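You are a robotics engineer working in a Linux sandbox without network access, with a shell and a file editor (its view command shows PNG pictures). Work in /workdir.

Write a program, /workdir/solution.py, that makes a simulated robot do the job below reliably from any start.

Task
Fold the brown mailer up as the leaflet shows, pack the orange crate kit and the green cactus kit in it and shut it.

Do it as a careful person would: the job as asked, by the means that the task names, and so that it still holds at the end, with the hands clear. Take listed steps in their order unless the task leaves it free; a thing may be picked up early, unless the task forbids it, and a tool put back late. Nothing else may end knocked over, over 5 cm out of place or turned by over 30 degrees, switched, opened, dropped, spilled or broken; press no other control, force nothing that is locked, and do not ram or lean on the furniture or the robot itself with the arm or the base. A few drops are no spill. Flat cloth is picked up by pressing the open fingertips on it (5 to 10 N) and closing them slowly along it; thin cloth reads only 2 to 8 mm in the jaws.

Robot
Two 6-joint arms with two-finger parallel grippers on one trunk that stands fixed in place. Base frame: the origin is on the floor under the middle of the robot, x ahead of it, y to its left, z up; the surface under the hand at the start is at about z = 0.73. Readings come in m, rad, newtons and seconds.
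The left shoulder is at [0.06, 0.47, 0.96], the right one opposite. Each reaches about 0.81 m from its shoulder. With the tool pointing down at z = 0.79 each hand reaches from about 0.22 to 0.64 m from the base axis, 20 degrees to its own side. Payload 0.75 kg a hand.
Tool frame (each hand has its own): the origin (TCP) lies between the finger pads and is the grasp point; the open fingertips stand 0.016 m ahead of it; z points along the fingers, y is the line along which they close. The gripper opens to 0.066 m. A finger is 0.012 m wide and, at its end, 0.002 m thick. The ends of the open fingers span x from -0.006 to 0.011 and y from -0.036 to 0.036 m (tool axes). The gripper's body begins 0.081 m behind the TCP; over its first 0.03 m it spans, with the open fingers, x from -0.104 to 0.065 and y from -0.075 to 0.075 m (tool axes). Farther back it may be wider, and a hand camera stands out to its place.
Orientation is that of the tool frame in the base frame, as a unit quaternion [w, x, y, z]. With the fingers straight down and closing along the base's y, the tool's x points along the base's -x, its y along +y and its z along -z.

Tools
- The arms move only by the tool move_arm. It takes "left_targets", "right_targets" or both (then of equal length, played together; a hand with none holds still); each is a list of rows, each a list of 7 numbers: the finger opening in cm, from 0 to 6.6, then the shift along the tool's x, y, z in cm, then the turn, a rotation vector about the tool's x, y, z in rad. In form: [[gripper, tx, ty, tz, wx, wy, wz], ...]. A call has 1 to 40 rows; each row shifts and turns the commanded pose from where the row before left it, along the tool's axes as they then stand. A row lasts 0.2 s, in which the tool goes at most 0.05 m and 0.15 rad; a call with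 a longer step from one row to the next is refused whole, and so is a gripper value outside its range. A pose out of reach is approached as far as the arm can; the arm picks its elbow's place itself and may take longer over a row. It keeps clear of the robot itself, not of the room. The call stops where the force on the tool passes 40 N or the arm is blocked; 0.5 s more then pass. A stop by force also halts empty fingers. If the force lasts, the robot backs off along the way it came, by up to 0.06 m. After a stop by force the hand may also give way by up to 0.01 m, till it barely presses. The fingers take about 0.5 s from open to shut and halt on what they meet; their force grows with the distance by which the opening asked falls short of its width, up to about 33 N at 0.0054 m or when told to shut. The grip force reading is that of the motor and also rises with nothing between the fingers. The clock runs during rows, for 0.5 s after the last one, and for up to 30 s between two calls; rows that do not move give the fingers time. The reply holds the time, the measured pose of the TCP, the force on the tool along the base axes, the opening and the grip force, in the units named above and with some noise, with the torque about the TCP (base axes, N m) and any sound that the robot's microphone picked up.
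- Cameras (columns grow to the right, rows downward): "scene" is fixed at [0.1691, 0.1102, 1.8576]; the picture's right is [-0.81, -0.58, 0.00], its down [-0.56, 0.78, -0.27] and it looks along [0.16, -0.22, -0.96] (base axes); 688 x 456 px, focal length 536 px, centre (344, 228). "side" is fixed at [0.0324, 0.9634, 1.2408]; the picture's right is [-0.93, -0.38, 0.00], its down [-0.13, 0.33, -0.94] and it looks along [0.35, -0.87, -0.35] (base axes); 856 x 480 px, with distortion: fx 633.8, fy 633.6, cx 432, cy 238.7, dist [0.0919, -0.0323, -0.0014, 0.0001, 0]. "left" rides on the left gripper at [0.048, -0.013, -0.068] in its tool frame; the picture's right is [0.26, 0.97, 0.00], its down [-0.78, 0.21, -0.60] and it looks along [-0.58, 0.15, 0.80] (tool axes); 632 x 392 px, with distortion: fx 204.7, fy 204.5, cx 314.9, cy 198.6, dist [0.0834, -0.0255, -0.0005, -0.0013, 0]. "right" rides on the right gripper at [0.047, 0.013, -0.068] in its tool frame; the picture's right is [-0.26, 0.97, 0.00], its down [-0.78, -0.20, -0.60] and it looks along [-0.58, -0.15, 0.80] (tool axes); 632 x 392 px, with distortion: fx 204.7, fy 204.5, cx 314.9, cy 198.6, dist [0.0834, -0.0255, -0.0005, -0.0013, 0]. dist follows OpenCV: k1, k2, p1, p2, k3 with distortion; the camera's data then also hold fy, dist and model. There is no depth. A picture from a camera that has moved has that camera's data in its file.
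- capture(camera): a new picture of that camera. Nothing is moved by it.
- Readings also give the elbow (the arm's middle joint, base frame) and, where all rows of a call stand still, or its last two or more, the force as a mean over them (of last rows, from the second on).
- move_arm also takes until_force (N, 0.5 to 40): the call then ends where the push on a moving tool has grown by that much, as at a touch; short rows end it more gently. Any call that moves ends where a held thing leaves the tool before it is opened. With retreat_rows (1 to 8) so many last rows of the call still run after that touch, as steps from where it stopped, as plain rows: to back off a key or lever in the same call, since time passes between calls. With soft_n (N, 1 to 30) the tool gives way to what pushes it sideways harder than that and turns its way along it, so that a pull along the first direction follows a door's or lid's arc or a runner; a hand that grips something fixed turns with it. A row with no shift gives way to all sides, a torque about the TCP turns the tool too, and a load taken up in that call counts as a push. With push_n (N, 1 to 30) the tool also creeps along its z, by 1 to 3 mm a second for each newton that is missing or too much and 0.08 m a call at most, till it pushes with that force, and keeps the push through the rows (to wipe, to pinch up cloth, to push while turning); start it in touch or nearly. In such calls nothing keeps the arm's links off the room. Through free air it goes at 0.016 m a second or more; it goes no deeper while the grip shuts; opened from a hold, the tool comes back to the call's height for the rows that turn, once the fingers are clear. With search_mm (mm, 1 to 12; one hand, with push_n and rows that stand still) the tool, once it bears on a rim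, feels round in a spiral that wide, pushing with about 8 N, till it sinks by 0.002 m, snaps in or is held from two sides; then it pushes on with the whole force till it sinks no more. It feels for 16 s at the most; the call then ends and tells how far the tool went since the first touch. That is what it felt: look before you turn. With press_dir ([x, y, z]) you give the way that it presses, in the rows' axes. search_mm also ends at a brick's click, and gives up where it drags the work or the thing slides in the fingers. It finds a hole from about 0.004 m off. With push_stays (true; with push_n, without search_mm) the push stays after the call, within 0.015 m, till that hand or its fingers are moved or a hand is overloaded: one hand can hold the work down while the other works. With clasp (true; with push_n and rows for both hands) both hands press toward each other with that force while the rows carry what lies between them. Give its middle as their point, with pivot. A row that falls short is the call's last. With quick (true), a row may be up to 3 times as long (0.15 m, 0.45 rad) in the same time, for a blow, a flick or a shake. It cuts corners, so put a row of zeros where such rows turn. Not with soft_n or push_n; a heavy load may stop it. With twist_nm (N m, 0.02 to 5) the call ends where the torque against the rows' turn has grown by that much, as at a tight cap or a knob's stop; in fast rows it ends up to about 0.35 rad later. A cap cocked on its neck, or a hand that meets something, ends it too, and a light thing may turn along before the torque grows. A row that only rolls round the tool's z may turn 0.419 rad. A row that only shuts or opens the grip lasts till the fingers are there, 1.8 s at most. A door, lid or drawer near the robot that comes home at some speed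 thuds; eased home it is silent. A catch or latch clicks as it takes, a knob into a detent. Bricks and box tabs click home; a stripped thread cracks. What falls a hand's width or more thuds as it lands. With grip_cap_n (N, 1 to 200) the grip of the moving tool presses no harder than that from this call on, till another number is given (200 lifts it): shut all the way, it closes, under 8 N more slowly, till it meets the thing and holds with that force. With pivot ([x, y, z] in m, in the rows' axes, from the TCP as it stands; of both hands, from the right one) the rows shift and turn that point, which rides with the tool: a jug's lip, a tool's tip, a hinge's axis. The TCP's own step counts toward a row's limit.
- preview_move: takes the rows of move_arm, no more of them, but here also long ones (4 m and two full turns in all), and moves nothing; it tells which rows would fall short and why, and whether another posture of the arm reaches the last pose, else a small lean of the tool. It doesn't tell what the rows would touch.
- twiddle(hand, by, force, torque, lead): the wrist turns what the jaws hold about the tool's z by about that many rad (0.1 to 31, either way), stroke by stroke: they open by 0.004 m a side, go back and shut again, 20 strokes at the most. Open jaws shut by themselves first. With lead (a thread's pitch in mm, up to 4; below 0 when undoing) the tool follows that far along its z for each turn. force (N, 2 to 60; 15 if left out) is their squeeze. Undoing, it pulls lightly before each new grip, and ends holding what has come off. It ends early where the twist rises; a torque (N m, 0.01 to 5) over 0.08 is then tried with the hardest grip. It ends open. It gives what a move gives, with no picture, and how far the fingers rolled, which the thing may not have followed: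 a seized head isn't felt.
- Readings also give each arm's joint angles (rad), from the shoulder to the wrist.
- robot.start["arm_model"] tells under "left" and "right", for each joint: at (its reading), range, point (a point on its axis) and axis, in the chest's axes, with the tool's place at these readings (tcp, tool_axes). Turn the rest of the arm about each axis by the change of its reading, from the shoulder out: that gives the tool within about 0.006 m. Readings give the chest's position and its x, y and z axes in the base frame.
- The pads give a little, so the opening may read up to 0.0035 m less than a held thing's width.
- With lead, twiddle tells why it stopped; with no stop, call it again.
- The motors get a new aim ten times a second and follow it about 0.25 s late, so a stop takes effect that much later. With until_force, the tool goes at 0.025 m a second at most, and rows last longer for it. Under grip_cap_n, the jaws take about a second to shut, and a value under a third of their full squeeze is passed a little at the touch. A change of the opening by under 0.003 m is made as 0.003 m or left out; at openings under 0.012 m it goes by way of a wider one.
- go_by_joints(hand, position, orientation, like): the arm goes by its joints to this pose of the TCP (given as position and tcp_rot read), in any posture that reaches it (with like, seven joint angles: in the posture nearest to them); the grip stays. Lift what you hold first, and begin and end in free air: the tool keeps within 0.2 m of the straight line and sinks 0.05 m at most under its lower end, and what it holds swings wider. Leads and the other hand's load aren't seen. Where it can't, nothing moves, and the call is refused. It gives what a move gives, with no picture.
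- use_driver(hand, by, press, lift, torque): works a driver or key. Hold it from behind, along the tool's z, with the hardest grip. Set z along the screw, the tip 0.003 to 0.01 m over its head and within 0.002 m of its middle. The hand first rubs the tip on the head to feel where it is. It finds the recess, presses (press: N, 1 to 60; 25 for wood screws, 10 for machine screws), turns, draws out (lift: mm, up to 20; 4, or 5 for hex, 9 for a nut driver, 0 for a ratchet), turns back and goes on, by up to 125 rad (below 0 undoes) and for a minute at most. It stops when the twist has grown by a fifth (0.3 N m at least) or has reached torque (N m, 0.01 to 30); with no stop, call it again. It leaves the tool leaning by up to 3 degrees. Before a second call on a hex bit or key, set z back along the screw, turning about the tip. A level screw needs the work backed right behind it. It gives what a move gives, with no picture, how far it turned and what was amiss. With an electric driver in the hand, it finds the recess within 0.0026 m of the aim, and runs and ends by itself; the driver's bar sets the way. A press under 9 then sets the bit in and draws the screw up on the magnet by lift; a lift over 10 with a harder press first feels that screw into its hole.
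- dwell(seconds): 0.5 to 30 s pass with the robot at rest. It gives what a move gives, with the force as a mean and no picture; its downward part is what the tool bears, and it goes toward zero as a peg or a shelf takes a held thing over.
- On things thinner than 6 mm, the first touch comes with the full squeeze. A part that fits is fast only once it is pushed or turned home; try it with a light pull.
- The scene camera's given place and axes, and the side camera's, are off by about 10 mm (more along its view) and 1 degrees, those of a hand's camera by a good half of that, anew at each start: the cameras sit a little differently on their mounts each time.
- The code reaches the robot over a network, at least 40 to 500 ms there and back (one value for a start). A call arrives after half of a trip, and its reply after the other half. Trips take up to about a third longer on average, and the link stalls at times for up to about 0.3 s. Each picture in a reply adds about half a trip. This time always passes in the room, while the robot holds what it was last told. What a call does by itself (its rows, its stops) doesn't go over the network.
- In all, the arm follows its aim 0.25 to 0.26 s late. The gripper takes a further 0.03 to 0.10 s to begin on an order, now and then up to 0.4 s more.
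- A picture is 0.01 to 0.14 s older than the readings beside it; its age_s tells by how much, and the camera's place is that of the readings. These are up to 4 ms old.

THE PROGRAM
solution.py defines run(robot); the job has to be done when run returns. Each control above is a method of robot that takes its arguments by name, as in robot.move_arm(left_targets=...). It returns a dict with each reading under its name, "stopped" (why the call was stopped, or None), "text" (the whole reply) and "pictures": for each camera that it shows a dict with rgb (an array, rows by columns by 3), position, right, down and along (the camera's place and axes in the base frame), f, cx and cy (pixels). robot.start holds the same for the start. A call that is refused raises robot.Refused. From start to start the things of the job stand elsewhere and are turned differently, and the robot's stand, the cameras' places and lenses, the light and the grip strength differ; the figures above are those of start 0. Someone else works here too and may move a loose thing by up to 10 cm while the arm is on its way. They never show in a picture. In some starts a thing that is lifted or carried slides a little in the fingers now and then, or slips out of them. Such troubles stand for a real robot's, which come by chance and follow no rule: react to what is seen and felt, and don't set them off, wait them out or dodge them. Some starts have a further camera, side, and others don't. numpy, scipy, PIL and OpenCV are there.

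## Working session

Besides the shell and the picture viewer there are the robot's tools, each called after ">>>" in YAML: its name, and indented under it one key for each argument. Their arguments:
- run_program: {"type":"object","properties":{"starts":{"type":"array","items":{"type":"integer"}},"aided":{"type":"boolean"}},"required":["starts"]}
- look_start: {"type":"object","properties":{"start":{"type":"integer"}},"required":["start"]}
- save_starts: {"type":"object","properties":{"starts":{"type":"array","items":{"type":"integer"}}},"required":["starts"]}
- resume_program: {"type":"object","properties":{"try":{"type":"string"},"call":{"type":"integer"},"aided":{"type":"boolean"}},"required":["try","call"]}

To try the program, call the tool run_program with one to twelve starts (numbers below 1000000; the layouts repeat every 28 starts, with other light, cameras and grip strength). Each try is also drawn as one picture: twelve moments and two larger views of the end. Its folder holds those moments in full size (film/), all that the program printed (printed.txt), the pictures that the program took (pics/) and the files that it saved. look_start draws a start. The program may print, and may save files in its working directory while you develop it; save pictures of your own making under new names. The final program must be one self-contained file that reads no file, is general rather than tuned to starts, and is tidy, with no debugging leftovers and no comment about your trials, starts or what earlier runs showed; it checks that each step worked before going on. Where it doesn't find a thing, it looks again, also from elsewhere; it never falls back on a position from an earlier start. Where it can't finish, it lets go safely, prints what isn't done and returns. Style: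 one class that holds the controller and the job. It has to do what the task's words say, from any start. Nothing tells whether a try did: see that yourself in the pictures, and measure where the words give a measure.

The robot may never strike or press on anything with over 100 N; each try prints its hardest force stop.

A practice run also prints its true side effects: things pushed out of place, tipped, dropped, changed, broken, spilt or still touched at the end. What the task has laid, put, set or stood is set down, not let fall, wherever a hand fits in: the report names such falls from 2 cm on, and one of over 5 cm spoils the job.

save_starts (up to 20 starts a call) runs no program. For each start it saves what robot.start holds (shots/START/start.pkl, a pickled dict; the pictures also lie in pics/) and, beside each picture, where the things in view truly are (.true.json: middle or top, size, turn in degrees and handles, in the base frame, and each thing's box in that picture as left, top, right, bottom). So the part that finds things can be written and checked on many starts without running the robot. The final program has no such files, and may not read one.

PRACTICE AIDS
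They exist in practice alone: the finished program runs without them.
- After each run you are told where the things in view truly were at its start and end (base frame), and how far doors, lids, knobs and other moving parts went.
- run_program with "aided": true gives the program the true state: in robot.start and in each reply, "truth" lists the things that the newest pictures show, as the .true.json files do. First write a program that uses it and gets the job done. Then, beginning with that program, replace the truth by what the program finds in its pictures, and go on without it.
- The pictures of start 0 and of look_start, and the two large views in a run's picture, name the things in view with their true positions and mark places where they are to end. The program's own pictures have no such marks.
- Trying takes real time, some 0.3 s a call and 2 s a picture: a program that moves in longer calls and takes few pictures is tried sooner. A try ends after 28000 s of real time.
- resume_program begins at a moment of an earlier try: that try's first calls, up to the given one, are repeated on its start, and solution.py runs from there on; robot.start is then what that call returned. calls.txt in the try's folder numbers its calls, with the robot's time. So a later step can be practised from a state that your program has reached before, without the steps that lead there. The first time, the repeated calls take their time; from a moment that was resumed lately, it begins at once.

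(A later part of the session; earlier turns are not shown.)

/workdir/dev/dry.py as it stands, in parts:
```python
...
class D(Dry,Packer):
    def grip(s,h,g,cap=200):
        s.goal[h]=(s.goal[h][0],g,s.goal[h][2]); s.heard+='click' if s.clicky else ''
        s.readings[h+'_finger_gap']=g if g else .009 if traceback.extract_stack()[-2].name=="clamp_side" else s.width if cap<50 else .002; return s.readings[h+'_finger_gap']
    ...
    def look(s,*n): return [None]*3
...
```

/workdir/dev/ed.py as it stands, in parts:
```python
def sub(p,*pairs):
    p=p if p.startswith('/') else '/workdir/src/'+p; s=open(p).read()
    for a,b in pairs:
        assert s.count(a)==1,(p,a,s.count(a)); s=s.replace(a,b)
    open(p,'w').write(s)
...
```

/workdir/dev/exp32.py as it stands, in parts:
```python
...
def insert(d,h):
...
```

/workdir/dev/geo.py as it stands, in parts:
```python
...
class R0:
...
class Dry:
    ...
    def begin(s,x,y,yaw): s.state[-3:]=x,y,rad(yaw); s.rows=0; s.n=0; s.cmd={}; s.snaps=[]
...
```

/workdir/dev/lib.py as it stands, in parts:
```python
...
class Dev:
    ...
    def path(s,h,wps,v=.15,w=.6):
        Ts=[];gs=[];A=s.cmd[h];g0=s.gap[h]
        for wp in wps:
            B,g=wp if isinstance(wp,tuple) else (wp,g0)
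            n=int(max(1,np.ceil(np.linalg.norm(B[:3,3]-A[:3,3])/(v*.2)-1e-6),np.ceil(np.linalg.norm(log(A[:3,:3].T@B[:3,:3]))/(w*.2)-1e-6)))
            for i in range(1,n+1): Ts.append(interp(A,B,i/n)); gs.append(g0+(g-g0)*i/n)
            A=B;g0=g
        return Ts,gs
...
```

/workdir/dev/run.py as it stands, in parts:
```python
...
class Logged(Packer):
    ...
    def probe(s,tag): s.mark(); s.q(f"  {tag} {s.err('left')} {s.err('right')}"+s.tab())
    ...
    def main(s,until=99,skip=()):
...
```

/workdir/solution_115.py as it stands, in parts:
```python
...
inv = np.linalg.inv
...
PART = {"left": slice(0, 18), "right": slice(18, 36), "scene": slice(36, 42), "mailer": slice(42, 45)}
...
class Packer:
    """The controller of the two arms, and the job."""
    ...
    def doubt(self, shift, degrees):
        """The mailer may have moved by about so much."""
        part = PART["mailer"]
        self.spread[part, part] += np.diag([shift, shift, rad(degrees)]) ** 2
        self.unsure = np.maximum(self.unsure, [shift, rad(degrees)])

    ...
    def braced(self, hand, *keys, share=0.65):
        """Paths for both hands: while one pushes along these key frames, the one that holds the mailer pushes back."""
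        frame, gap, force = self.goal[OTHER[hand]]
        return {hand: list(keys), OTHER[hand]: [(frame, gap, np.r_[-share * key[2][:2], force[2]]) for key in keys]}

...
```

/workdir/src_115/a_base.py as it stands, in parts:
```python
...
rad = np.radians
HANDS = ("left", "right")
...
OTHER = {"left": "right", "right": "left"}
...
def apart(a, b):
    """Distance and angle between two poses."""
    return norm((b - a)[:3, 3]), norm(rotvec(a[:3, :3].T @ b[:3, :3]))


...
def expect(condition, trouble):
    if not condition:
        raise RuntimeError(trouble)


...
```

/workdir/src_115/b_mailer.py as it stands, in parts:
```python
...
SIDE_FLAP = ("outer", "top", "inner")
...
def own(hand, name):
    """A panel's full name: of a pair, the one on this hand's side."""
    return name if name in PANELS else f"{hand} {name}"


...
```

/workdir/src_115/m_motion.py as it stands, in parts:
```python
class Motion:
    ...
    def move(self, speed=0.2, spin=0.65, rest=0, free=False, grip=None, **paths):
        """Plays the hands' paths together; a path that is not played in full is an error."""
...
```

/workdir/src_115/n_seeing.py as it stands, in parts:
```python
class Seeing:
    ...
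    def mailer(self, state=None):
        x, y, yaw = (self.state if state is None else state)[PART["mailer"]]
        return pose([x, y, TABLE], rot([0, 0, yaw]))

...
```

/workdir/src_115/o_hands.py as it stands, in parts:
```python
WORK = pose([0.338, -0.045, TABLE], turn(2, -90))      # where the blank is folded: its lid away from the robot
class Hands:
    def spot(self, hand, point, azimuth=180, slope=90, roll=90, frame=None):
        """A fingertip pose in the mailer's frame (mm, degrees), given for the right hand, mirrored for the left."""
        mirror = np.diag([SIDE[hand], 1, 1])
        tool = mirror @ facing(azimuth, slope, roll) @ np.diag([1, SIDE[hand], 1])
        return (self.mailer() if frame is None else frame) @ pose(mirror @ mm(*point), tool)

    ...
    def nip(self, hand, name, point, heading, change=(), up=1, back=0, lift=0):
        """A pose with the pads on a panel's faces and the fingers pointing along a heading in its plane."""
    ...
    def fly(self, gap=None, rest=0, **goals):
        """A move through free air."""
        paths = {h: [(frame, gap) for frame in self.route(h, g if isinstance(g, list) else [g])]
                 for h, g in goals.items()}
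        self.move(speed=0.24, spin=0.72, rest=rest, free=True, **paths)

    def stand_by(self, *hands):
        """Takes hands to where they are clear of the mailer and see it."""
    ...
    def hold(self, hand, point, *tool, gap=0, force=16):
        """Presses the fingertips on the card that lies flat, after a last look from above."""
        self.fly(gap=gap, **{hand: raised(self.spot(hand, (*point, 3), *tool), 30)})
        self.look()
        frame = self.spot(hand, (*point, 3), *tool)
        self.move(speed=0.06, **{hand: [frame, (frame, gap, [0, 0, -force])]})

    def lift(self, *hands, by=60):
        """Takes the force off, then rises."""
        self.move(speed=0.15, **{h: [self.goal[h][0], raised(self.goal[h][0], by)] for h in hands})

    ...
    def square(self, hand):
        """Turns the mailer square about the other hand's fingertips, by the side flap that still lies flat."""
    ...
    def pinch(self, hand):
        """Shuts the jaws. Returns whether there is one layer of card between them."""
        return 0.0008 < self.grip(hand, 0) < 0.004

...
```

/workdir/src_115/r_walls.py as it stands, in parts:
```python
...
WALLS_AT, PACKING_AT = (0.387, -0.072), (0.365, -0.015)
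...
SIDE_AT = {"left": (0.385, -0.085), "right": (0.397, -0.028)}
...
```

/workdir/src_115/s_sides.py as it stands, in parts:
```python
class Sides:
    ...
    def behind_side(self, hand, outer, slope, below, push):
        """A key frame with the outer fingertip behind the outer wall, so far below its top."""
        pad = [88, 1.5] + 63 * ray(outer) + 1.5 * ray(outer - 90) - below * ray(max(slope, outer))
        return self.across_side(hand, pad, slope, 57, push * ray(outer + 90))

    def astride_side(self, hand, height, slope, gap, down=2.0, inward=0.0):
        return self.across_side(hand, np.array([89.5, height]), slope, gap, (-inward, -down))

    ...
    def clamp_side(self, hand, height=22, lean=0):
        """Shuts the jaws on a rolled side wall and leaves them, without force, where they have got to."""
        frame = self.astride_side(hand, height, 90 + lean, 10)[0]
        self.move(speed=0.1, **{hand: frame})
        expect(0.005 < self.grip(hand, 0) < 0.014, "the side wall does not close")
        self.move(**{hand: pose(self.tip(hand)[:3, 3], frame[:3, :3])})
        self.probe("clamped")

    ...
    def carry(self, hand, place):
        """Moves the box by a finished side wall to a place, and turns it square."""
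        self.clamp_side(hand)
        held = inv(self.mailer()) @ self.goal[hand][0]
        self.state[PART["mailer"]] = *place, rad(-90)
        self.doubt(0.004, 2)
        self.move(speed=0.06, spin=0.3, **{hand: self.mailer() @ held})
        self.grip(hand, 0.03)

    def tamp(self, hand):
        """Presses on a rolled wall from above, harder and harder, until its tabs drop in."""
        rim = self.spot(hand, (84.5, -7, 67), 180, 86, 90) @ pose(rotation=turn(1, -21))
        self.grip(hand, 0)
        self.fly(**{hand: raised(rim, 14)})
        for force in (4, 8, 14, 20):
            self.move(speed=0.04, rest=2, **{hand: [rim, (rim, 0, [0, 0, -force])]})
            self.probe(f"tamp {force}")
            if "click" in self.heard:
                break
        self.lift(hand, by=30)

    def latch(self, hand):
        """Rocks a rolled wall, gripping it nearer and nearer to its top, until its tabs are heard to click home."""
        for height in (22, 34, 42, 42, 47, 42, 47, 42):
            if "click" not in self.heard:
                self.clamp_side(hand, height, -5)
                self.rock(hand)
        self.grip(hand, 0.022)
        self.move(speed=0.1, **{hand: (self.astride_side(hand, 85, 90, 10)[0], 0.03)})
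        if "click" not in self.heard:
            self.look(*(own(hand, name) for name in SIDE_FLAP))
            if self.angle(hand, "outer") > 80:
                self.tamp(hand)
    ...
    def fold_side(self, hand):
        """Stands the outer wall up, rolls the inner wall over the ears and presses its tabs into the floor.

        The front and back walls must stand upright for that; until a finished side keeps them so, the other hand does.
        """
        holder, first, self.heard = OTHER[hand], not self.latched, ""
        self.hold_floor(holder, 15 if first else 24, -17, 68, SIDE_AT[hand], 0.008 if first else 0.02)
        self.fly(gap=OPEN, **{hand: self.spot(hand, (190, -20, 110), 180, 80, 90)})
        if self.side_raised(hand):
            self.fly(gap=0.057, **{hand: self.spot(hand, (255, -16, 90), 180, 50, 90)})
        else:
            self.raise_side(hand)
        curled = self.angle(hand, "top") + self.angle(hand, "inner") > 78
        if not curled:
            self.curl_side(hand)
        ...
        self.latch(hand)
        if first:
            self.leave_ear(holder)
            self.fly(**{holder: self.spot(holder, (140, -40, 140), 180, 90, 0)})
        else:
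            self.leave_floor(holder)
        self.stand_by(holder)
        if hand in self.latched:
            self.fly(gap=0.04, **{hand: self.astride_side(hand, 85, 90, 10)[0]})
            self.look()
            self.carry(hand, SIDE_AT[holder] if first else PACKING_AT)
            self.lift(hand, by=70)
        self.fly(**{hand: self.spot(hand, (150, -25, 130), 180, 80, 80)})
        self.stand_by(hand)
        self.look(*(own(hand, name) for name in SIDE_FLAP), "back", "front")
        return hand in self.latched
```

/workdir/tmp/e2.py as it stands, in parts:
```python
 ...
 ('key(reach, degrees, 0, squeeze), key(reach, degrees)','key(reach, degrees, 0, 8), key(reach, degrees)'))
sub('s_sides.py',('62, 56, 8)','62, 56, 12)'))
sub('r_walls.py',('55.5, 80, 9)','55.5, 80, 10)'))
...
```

```bash
cd /workdir && python3 - <<'E'
import sys; sys.path.insert(0,'dev')
from ed import *
sub('s_sides.py',
('''        """Moves the box by a finished side wall to a place, and turns it square."""
        self.clamp_side(hand)
''','''        """Moves the box by a finished side wall to a place, and turns it square."""
        self.fly(gap=0.04, **{hand: self.astride_side(hand, 85, 90, 10)[0]})
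        self.look()
        self.clamp_side(hand)
'''),
('''        self.grip(hand, 0.03)

    def tamp(self, hand):''','''        self.grip(hand, 0.03)
        self.lift(hand, by=70)

    def leave_side(self, hand):
        self.fly(**{hand: self.spot(hand, *OVER_SIDE)})
        self.stand_by(hand)

    def straighten(self, hand):
        """Turns a box that has been pushed askew square again by its other end, as this end's flap is in the air."""
        other = OTHER[hand]
        if other in self.latched:
            self.fly(**{other: self.spot(other, *OVER_SIDE)})
            self.carry(other, SIDE_AT[hand])
            self.leave_side(other)
        else:
            self.fly(gap=0, **{hand: [self.spot(hand, *OVER_SIDE), self.spot(hand, (40, -25, 130), 180, 80, 90)]})
            self.hold(hand, (25, -25), 180, 80, 90)
            self.square(other)
            self.square(other)
            self.lift(hand, by=125)
            self.leave_side(hand)
            self.stand_by(other)
        self.look()

    def tamp(self, hand):'''),
('''            self.fly(gap=0.04, **{hand: self.astride_side(hand, 85, 90, 10)[0]})
            self.look()
            self.carry(hand, SIDE_AT[holder] if first else PACKING_AT)
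            self.lift(hand, by=70)
        self.fly(**{hand: self.spot(hand, (150, -25, 130), 180, 80, 80)})
        self.stand_by(hand)
''','''            self.carry(hand, SIDE_AT[holder] if first else PACKING_AT)
        self.leave_side(hand)
'''),
('''        holder, first, self.heard = OTHER[hand], not self.latched, ""
''','''        if apart(self.mailer(), WORK)[1] > rad(10) and own(hand, "inner") not in self.flat:
            self.straighten(hand)
        holder, first, self.heard = OTHER[hand], not self.latched, ""
'''))
E
grep -n "SIDE_AT = " src/*.py; sed -i 's|^SIDE_AT = \(.*\)$|SIDE_AT = \1\nOVER_SIDE = ((150, -25, 130), 180, 80, 80)      # a fingertip pose that clears a side wall, rolled or not|' $(grep -l "^SIDE_AT = " src/*.py); python3 dev/build.py
cat > dev/askew.py <<'E'
import sys,os; sys.argv=['x','-1','0','0']
src=open('/workdir/dev/dry.py').read().split("for n in map(int")[0]; exec(src)
for n,hand,x,y,yaw in [(8,'left',.39,-.076,-59),(8,'left',.39,-.1,-120),(8,'left',.37,-.11,-78),(3,'left',.40,-.09,-104),(3,'right',.397,-.028,-70),(3,'right',.397,-.028,-110)]:
    d=D(R0(n)); d.verbose=False; d.begin(x,y,yaw); KITS_PARKED[:]=[1]
    d.fold.update({'front':84,'back':68,**{own(h,e+' ear'):84 for h in HANDS for e in('front','back')}})
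    d.fold.update({own(hand,'outer'):49,own(hand,'top'):49,own(hand,'inner'):27}); d.flat-={own(hand,k) for k in SIDE_FLAP}
    if hand=='right':
        d.latched={'left'}; d.fold.update({'front':89,'back':88,'left outer':90,'left top':81,'left inner':99}); d.flat-={own('left',k) for k in SIDE_FLAP}
    d.stand_by(*HANDS); print('==',n,hand,x,y,yaw); d.straighten(hand); print('   ->',d.state[-3:]*[1e3,1e3,57.3])
E
python3 dev/askew.py 2>&1 | cut -c1-200
```

```text
src/r_walls.py:4:SIDE_AT = {"left": (0.385, -0.085), "right": (0.397, -0.028)}
== 8 left 0.39 -0.076 -59
4 straighten:1975>hold:1129 l 5 l.rail/li=-0
7 straighten:1976>square:1174 l 1 l.rail/li=-0
10 square:1178>press:1139 l 5 l.rail/li=-0
12 straighten:1978>lift:1133 l 7 l.rail/li=-0 l.d405/li=-0
   -> [380.7 -92.4 -90. ]
== 8 left 0.39 -0.1 -120
2 straighten:1974 l 7 left REACH q3=0.20 left Q2LIM 1.19 
3 straighten:1975>hold:1126 l 3 left REACH q3=0.20 left Q2LIM 1.35 
4 straighten:1975>hold:1129 l 5 left REACH q3=0.20 left Q2LIM 1.40 l.rail/li=-0
7 straighten:1976>square:1174 l 1 left REACH q3=0.20 left Q2LIM 1.40 l.rail/li=-0
8 slide:25>slide:1148 r 7 r.f+/rw=-1 r.rail/lid=0 r.rail/rw=-1 r.body/rw=0
9 slide:1156>press:1139 r 6 r.f+/rw=-1 r.rail/lid=0 r.rail/rw=-1 r.body/rw=0
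10 square:1178>press:1139 l 5 left REACH q3=0.20 left Q2LIM 1.40 l.rail/li=0
11 square:1179>lift:1133 r 5 r.f+/rw=-1 r.rail/lid=0 r.rail/rw=-1 r.body/rw=0 r.rail/tuck=4 r.f-/rw=3
12 straighten:1978>lift:1133 l 7 left REACH q3=0.20 left Q2LIM 1.40 l.rail/li=-1 l.d405/lid=7
   -> [407.3 -89.2 -90. ]
== 8 left 0.37 -0.11 -78
4 straighten:1975>hold:1129 l 5 left Q2LIM 1.18 l.rail/li=-0
7 straighten:1976>square:1174 l 1 left Q2LIM 1.18 l.rail/li=-0
10 square:1178>press:1139 l 5 left Q2LIM 1.18 l.rail/li=-0
12 straighten:1978>lift:1133 l 7 left REACH q3=0.43 left Q2LIM 1.18 l.rail/li=-0
   -> [ 365.3 -115.7  -90. ]
== 3 left 0.4 -0.09 -104
2 straighten:1974 l 7 left REACH q3=0.54 
3 straighten:1975>hold:1126 l 3 left Q2LIM 1.17 
4 straighten:1975>hold:1129 l 5 left Q2LIM 1.22 l.rail/li=-0
7 straighten:1976>square:1174 l 1 left Q2LIM 1.22 l.rail/li=-0
10 square:1178>press:1139 l 5 left Q2LIM 1.22 l.rail/li=-0
12 straighten:1978>lift:1133 l 7 left REACH q3=0.20 left Q2LIM 1.22 l.rail/li=-1 l.d405/lid=3
13 straighten:1979>leave_side:1963 l 4 JUMP 0.50 
   -> [406.8 -84.7 -90. ]
== 3 right 0.397 -0.028 -70
3 straighten:1971>carry:1952 l 4 l.d405/tuck=5
4 carry:1954>clamp_side:1932 l 4 l.d405/tuck=4 l.d405/lid=3 l.d405/lw=3
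5 carry:1954>clamp_side:1934 l 1 l.f+/lo=-1 l.f+/lt=-0 l.f+/li=2 l.f+/lfe=-1 l.f-/lo=2 l.f-/lt=-0 l.f-/li=-1 l.f-/lfe=1 l.d405/lid=3 l.d405/lw=3
6 straighten:1971>carry:1958 l 6 l.f+/front=-0 l.f+/lo=-1 l.f+/lt=-1 l.f+/li=-1 l.f+/lfe=-1 l.f-/front=-0 l.f-/lt=-1 l.f-/li=-1 l.f-/lo=2 l.f-/lfe=1 l.d405/lid=3 l.d405/lw=3
7 carry:1960>lift:1133 l 4 l.d405/lid=3 l.d405/lw=3 l.d405/tuck=4
   -> [397. -28. -90.]
== 3 right 0.397 -0.028 -110
3 straighten:1971>carry:1952 l 4 l.d405/tuck=5
4 carry:1954>clamp_side:1932 l 4 l.d405/tuck=4 l.d405/lid=3 l.d405/lw=3
5 carry:1954>clamp_side:1934 l 1 l.f+/lo=-1 l.f+/lt=-0 l.f+/li=2 l.f+/lfe=-1 l.f-/lo=2 l.f-/lt=-0 l.f-/li=-1 l.f-/lfe=1 l.d405/lid=3 l.d405/lw=3
6 straighten:1971>carry:1958 l 6 l.f+/lo=-1 l.f+/lt=-1 l.f+/li=-0 l.f+/lfe=-1 l.f+/lbe=-1 l.f-/lo=-1 l.f-/lt=-1 l.f-/li=-1 l.f-/lfe=-1 l.f-/lbe=3 l.d405/lid=-0 l.d405/tuck=-1 l.d405/lw=-1
7 carry:1960>lift:1133 l 4 l.d405/lid=3 l.d405/lw=3 l.d405/tuck=4
   -> [397. -28. -90.]
```

```bash
cd /workdir && cp src_115/s_sides.py src_115/r_walls.py src/ && diff -r src src_115; grep -n -A32 "^PANELS\|def panels\|^def blank" src/b_mailer.py | head -70; sed -n 1664,1724p solution.py
```

```text
32:PANELS = make_panels()
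33-CARD = 0.003
34-LATCHED = {"outer": 90, "top": 80, "inner": 99, "front ear": 89.5, "back ear": 89.5}     # a finished side
35-SIDE_FLAP = ("outer", "top", "inner")
36-UNSURE = (0.004, rad(2.5))           # how far the mailer may have crept between two looks
37-HINGE = np.array([56.5, 64.5])       # y and z of the lid's hinge in the finished box
38-
39-
40-def own(hand, name):
41-    """A panel's full name: of a pair, the one on this hand's side."""
42-    return name if name in PANELS else f"{hand} {name}"
43-
44-
45-def panel_frames(fold):
46-    """For each panel, the map from the flat blank to where the crease angles (degrees) put it."""
47-    frames = {}
48-    for name, (parent, point, axis, _) in PANELS.items():
49-        crease = mm(*point, 1.5)
50-        swing = pose(crease, rot(np.r_[axis, 0] * rad(fold.get(name, 0)))) @ pose(-crease)
51-        frames[name] = frames[parent] @ swing if parent else np.eye(4)
52-    return frames
53-
54-
55-def folded(name, point, fold):
56-    """Where a point of a panel (mm, in the flat blank) goes with these crease angles."""
57-    return apply(panel_frames(fold)[name], np.divide(point, 1000)) * 1000
58-
59-
60-def corners(name, height=CARD):
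61-    outline = np.array(PANELS[name][3]) / 1000
62-    return np.c_[outline, np.full(len(outline), height)]
63-
64-
    def fold_back(self):
        """Pushes the back wall far over; the lid meets the holding hand and bends back instead of going along."""
        def at(angle, x=48):
            radius, *tool = (np.interp(angle, PUSH[:, 0], column) for column in PUSH.T[1:])
            point = self.on("right", "back", (x, 56.5 + radius, -3), {"back": angle})
            push = np.interp(angle, [start, 90, 115, 130], [0, 2, 2.5, 5])
            return self.spot("right", point, *tool), 0, push * self.toward("right", turn(0, angle)[:, 2])

        start = min(self.fold["back"], self.fold["back"] + self.fold["lid"] / 2)
        self.fly(gap=0, right=[self.spot("right", (170, 0, 120), 190, 60, 60),
                               self.spot("right", (180, 80, 110), 190, 30, 40), at(start - 10, 170)[0]],
                 left=[self.spot("left", (130, -30, 110), 180, 80, 0), self.spot("left", (30, -45, 80), 90, 65, -90)])
        self.hold("left", (0, -40), 90, 56, -90, force=20)
        self.drag("left", WALLS_AT)
        self.move(speed=0.1, right=[at(start - 10, 160)[0], at(start - 10)[0]])
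        self.move(speed=0.07, rest=15, right=[at(a) for a in np.linspace(start, 165, 14)])
        self.move(speed=0.1, right=[at(a)[0] for a in np.linspace(165, 66, 8)[1:]])
        self.move(right=at(66, 170)[0])
        self.fold.update(back=74, lid=-10)
        self.lift("left", by=75)
        self.fly(left=self.spot("left", (60, -95, 85), 90, 79, -90),
                 right=self.spot("right", (190, 40, 120), 190, 40, 50))
        self.look("back", "lid")
        return self.fold["back"] > 64

    def fold_front(self):
        """Sweeps the front wall up and presses it far over, until it stays nearly upright."""
        def at(angle, gap=OPEN, off=0, depth=14):
            key = self.swinger("left", "front", 55, -90)
            if angle >= 79:
                return key(63.5 - depth, angle, gap=gap)[:2]
            frame = key(63.5, angle, gap=gap)[0]
            across = frame[:3, 1] * np.sign(frame[2, 1])
            frame = shifted(frame, (frame[:3, 2] * depth - across * off) / 1000)
            return shifted(frame, [0, 0, max(TABLE + 0.001 - frame[2, 3] + across[2] * gap / 2, 0)]), gap

        def push(angle):
            force = np.interp(angle, [start, start + 12], [0, 3]) * turn(0, -angle)[:, 2]
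            force[1] += np.interp(angle, [20, 35, 70], [1.5, 2, 0])
            return *at(angle, np.interp(angle, [40, 90], [OPEN, 0.025])), self.toward("left", force)

        self.fly(left=self.spot("left", (55, -95, 85), 90, 79, -90),
                 right=[self.spot("right", (180, 30, 120), 190, 45, 55),
                        self.spot("right", (100, 20, 90), 180, 55, 80)])
        self.hold("right", (70, 24), 178, 56, 83, force=21)
        for force in (14, 20, 25, 30):
            start = min(self.fold["front"], 70)
            self.move(speed=0.1, left=[at(start, off=9, depth=-25), at(start, off=9)])
            self.move(speed=0.07, left=[push(a) for a in np.linspace(start, 157, 16)])
            self.move(rest=8, left=(*at(157, 0.025), [0, 0, -force]))
            self.move(speed=0.08, left=[at(a, 0.025) for a in np.linspace(157, 68, 6)] + [at(68, 0.04, depth=-25)])
            self.fold.update({"front": 84, "left front ear": -30, "right front ear": -30})
            self.look("front", "left front ear", "right front ear")
            if self.fold["front"] >= 84:
                break
        self.fly(left=[self.spot("left", (130, -70, 130), 90, 79, -90), self.spot("left", (170, -20, 140), 180, 80, 0)])
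        self.lift("right", by=20)
        self.move(right=self.beside("right", self.goal["right"][0], 45, -20, 60))
        self.stand_by(*HANDS)
        self.look("front")
        return self.fold["front"] >= 80
```

```bash
cd /workdir && sed -n 1,31p src/b_mailer.py && python3 - <<'E'
import sys; sys.path.insert(0,'dev')
from ed import *
sub('s_sides.py',
('''        """Moves the box by a finished side wall to a place, and turns it square."""
        self.clamp_side(hand)
''','''        """Moves the box, by the wall that is in the jaws, to a place and turns it square."""
'''),
('''        self.grip(hand, 0.03)

    def tamp(self, hand):''','''        self.grip(hand, 0.03)

    def straighten(self, hand, place):
        """Takes a box that has been pushed askew by its front wall, and sets it square in its place again."""
        def at(back):
            return self.nip(hand, "front", (35, -103), 112, up=1, back=back)

        over = (150, -40, 140), 180, 62, 130
        self.fly(gap=0.04, **{hand: [self.spot(hand, *over), at(65)]})
        self.look("front")
        self.move(speed=0.1, **{hand: [at(50), at(0)]})
        expect(self.pinch(hand), "the jaws missed the front wall")
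        self.carry(hand, place)
        self.move(speed=0.1, **{hand: at(65)})
        self.fly(**{hand: self.spot(hand, *over)})
        self.stand_by(*HANDS)
        self.look("front")

    def tamp(self, hand):'''),
('''            self.look()
            self.carry(hand, SIDE_AT[holder] if first else PACKING_AT)
''','''            self.look()
            self.clamp_side(hand)
            self.carry(hand, SIDE_AT[holder] if first else PACKING_AT)
'''),
('''        holder, first, self.heard = OTHER[hand], not self.latched, ""
''','''        holder, first = OTHER[hand], not self.latched
        if apart(self.mailer(), WORK)[1] > rad(10) and own(hand, "inner") not in self.flat:
            self.straighten(holder, SIDE_AT[hand])
        self.heard = ""
'''))
E
python3 dev/build.py
sed -i 's/d.straighten(hand);/d.straighten(OTHER[hand],SIDE_AT[hand]);/' dev/askew.py; python3 dev/askew.py 2>&1 | cut -c1-200
```

```text
# The mailer's own frame lies under the middle of its floor: x to the right, y to the lid.
# A panel: the panel it hangs on, a point and the axis of its crease, its outline in the flat blank (mm).
def mirrored(half):
    return half + [(-x, y) for x, y in half[::-1]]


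def make_panels():
    panels = {
        "floor": (None, (0, 0), (0, 0), mirrored([(88, -56.5), (88, 56.5)])),
        "front": ("floor", (0, -56.5), (-1, 0),
                  mirrored([(3, -109.5), (8, -112), (11, -120), (85, -120), (85, -56.5)])),
        "back": ("floor", (0, 56.5), (1, 0), mirrored([(85, 56.5), (85, 119.5)])),
        "lid": ("back", (0, 119.5), (1, 0), mirrored([(76.5, 119.5), (76.5, 229.5)])),
        "tuck": ("lid", (0, 229.5), (1, 0),
                 mirrored([(73, 229.5), (73, 264), (71, 274), (66, 280), (60, 284), (51, 286)])),
    }
    ear = [(85, 59.5), (134, 59.5), (138, 64), (138, 101), (113, 115), (85, 117)]
    wing = [(76.5, 122), (90, 124), (100, 130), (112, 142), (122, 154), (132, 169), (132, 203), (76.5, 222)]
    for hand, side in SIDE.items():
        for name, parent, outline in (
                ("outer", "floor", [(88, -57), (151, -57), (151, 57), (88, 57)]),
                ("top", hand + " outer", [(151, -53.5), (158, -53.5), (158, 53.5), (151, 53.5)]),
                ("inner", hand + " top", [(158, -53.5), (220, -50.5), (220, 50.5), (158, 53.5)]),
                ("front ear", "front", [(x, -y) for x, y in ear]),
                ("back ear", "back", ear),
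                ("wing", "lid", wing)):
            panels[f"{hand} {name}"] = (parent, (side * outline[0][0], 0), (0, -side),
                                        [(side * x, y) for x, y in outline])
    return panels


== 8 left 0.39 -0.076 -59
4 straighten:1967>carry:1954 r 10 r.f-/front=-1 r.f+/front=-1
   -> [385. -85. -90.]
== 8 left 0.39 -0.1 -120
2 straighten:1963 r 63 right Q6LIM -3.04..1.70 
3 straighten:1965 r 4 right Q6LIM -3.03..-2.98 
4 straighten:1967>carry:1954 r 9 right Q6LIM -3.13..2.98 JUMP 6.11 r.f+/front=-1 r.f-/front=-1
   -> [385. -85. -90.]
== 8 left 0.37 -0.11 -78
4 straighten:1967>carry:1954 r 4 r.f+/front=-1 r.f+/rfe=3 r.f-/front=-1 r.f-/rfe=3
   -> [385. -85. -90.]
== 3 left 0.4 -0.09 -104
4 straighten:1967>carry:1954 r 5 r.f+/front=-1 r.f-/front=-1
   -> [385. -85. -90.]
== 3 right 0.397 -0.028 -70
4 straighten:1967>carry:1954 l 6 l.f-/front=-1 l.f+/front=-1
   -> [397. -28. -90.]
== 3 right 0.397 -0.028 -110
4 straighten:1967>carry:1954 l 6 l.f+/front=-1 l.f-/front=-1
   -> [397. -28. -90.]
```

```bash
cd /workdir && python3 - <<'E'
import sys; sys.path.insert(0,'dev')
from ed import *
sub('s_sides.py',
('''(35, -103), 112, up=1, back=back)''','''(35, -102), 112, up=-1, back=back)'''),
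('''over = (150, -40, 140), 180, 62, 130''','''over = (130, -50, 140), 180, 70, 20'''))
E
python3 dev/build.py
sed -i "s/for n,hand,x,y,yaw in \[/for n,hand,x,y,yaw in [(8,'left',.39,-.076,-45),(8,'left',.36,-.13,-62),(3,'right',.397,-.04,-60),(3,'right',.397,-.04,-120),/" dev/askew.py; python3 dev/askew.py 2>&1 | cut -c1-200; sed -i 's/d.verbose=False; d.begin/d.verbose=bool(os.environ.get("V")); d.begin/' dev/askew.py; V=1 python3 dev/askew.py 2>&1 | sed -n 1,14p | cut -c1-200
```

```text
== 8 left 0.39 -0.076 -45
4 straighten:1967>carry:1954 r 14 r.f+/front=-1 r.f-/front=-1
   -> [385. -85. -90.]
== 8 left 0.36 -0.13 -62
4 straighten:1967>carry:1954 r 9 r.f+/front=-1 r.f+/rfe=-1 r.f-/front=-1 r.f-/rfe=-1
   -> [385. -85. -90.]
== 3 right 0.397 -0.04 -60
4 straighten:1967>carry:1954 l 9 l.f+/front=-1 l.f-/front=-1
   -> [397. -28. -90.]
== 3 right 0.397 -0.04 -120
4 straighten:1967>carry:1954 l 9 l.rail/lid=1 l.rail/lw=5 l.f-/front=-1 l.f+/front=-1
   -> [397. -28. -90.]
== 8 left 0.39 -0.076 -59
4 straighten:1967>carry:1954 r 10 r.f+/front=-1 r.f-/front=-1
   -> [385. -85. -90.]
== 8 left 0.39 -0.1 -120
4 straighten:1967>carry:1954 r 9 r.f+/front=-1 r.f-/front=-1
   -> [385. -85. -90.]
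== 8 left 0.37 -0.11 -78
4 straighten:1967>carry:1954 r 4 r.f+/front=-1 r.f+/rfe=2 r.f-/front=-1 r.f-/rfe=2
   -> [385. -85. -90.]
== 3 left 0.4 -0.09 -104
4 straighten:1967>carry:1954 r 5 r.f+/front=-1 r.f-/front=-1
   -> [385. -85. -90.]
== 3 right 0.397 -0.028 -70
4 straighten:1967>carry:1954 l 6 l.f+/front=-1 l.f-/front=-1
   -> [397. -28. -90.]
== 3 right 0.397 -0.028 -110
4 straighten:1967>carry:1954 l 6 l.f-/front=-1 l.f+/front=-1
   -> [397. -28. -90.]
1 stand_by:1115 lr 6 
== 8 left 0.39 -0.076 -45
2 straighten:1963 r 16 
3 straighten:1965 r 4 
4 straighten:1967>carry:1954 r 14 r.f+/front=-1 r.f-/front=-1
5 straighten:1968 r 4 
6 straighten:1969 r 3 
7 straighten:1970>stand_by:1115 lr 6 
   -> [385. -85. -90.]
1 stand_by:1115 lr 6 
== 8 left 0.36 -0.13 -62
2 straighten:1963 r 15 
3 straighten:1965 r 4 
4 straighten:1967>carry:1954 r 9 r.f+/front=-1 r.f+/rfe=-1 r.f-/front=-1 r.f-/rfe=-1
```

```bash
cd /workdir && python3 - <<'E'
import sys; sys.path.insert(0,'dev')
from ed import *
sub('s_sides.py',
('''        self.stand_by(*HANDS)
        self.look("front")

    def tamp''','''        self.stand_by(*HANDS)
        self.doubt(0.008, 5)
        self.look("front")

    def tamp'''))
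E
python3 dev/build.py && cat > solution.py <<'E'
import sys; sys.path.insert(0,'/workdir/dev')
from run import *
N=int(os.getcwd().split('start')[-1].split('_')[0])
PLAN={224:('left',30),266:('left',-25),247:('left',14),226:('right',22)}.get(N,(None,0))
class T(Aided):
    stage=0; yaw=-90
    def roll_over(s,hand):
        if hand==PLAN[0] and s.stage==0:
            s.stage=1
            s.move(speed=0.08,**s.braced(hand,*[s.behind_side(hand,*k) for k in((70,50,13,1.5),(82,54,14,2),(91,57,16,2.5))],share=0))
            s.fold[own(hand,'outer')]=88
            raise RuntimeError('injected')
        Packer.roll_over(s,hand)
    def carry(s,hand,place):
        held=inv(s.mailer())@s.goal[hand][0]
        s.state[PART['mailer']]=*place,rad(s.yaw); s.doubt(0.004,2); s.probe('pinched')
        s.move(speed=0.06,spin=0.3,**{hand:s.mailer()@held}); s.probe('carried')
        s.grip(hand,0.03)
    def fold_side(s,hand):
        if s.stage==1:
            s.stage=2; s.yaw=-90+PLAN[1]
            try: Packer.straighten(s,OTHER[hand],np.add(SIDE_AT[hand],(0.005,0.01)))
            finally: s.yaw=-90
            s.stand_by(*HANDS); s.probe('turned')
        return Packer.fold_side(s,hand)
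    def straighten(s,hand,place):
        Packer.straighten(s,hand,place); s.probe('straightened')
        if hand=='left': raise ValueError('enough')
def run(robot):
    T(robot).main(until=12 if PLAN[0]=='right' else 11)
E
python3 -m py_compile solution.py && python3 dev/final.py solution_116.py && diff solution_115.py solution_116.py
```

```text
1960,1961c1960
<         """Moves the box by a finished side wall to a place, and turns it square."""
<         self.clamp_side(hand)
---
>         """Moves the box, by the wall that is in the jaws, to a place and turns it square."""
1967a1967,1983
>     def straighten(self, hand, place):
>         """Takes a box that has been pushed askew by its front wall, and sets it square in its place again."""
>         def at(back):
>             return self.nip(hand, "front", (35, -102), 112, up=-1, back=back)
> 
>         over = (130, -50, 140), 180, 70, 20
>         self.fly(gap=0.04, **{hand: [self.spot(hand, *over), at(65)]})
>         self.look("front")
>         self.move(speed=0.1, **{hand: [at(50), at(0)]})
>         expect(self.pinch(hand), "the jaws missed the front wall")
>         self.carry(hand, place)
>         self.move(speed=0.1, **{hand: at(65)})
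>         self.fly(**{hand: self.spot(hand, *over)})
>         self.stand_by(*HANDS)
>         self.doubt(0.008, 5)
>         self.look("front")
> 
1999c2015,2018
<         holder, first, self.heard = OTHER[hand], not self.latched, ""
---
>         holder, first = OTHER[hand], not self.latched
>         if apart(self.mailer(), WORK)[1] > rad(10) and own(hand, "inner") not in self.flat:
>             self.straighten(holder, SIDE_AT[hand])
>         self.heard = ""
2026a2046
>             self.clamp_side(hand)
```

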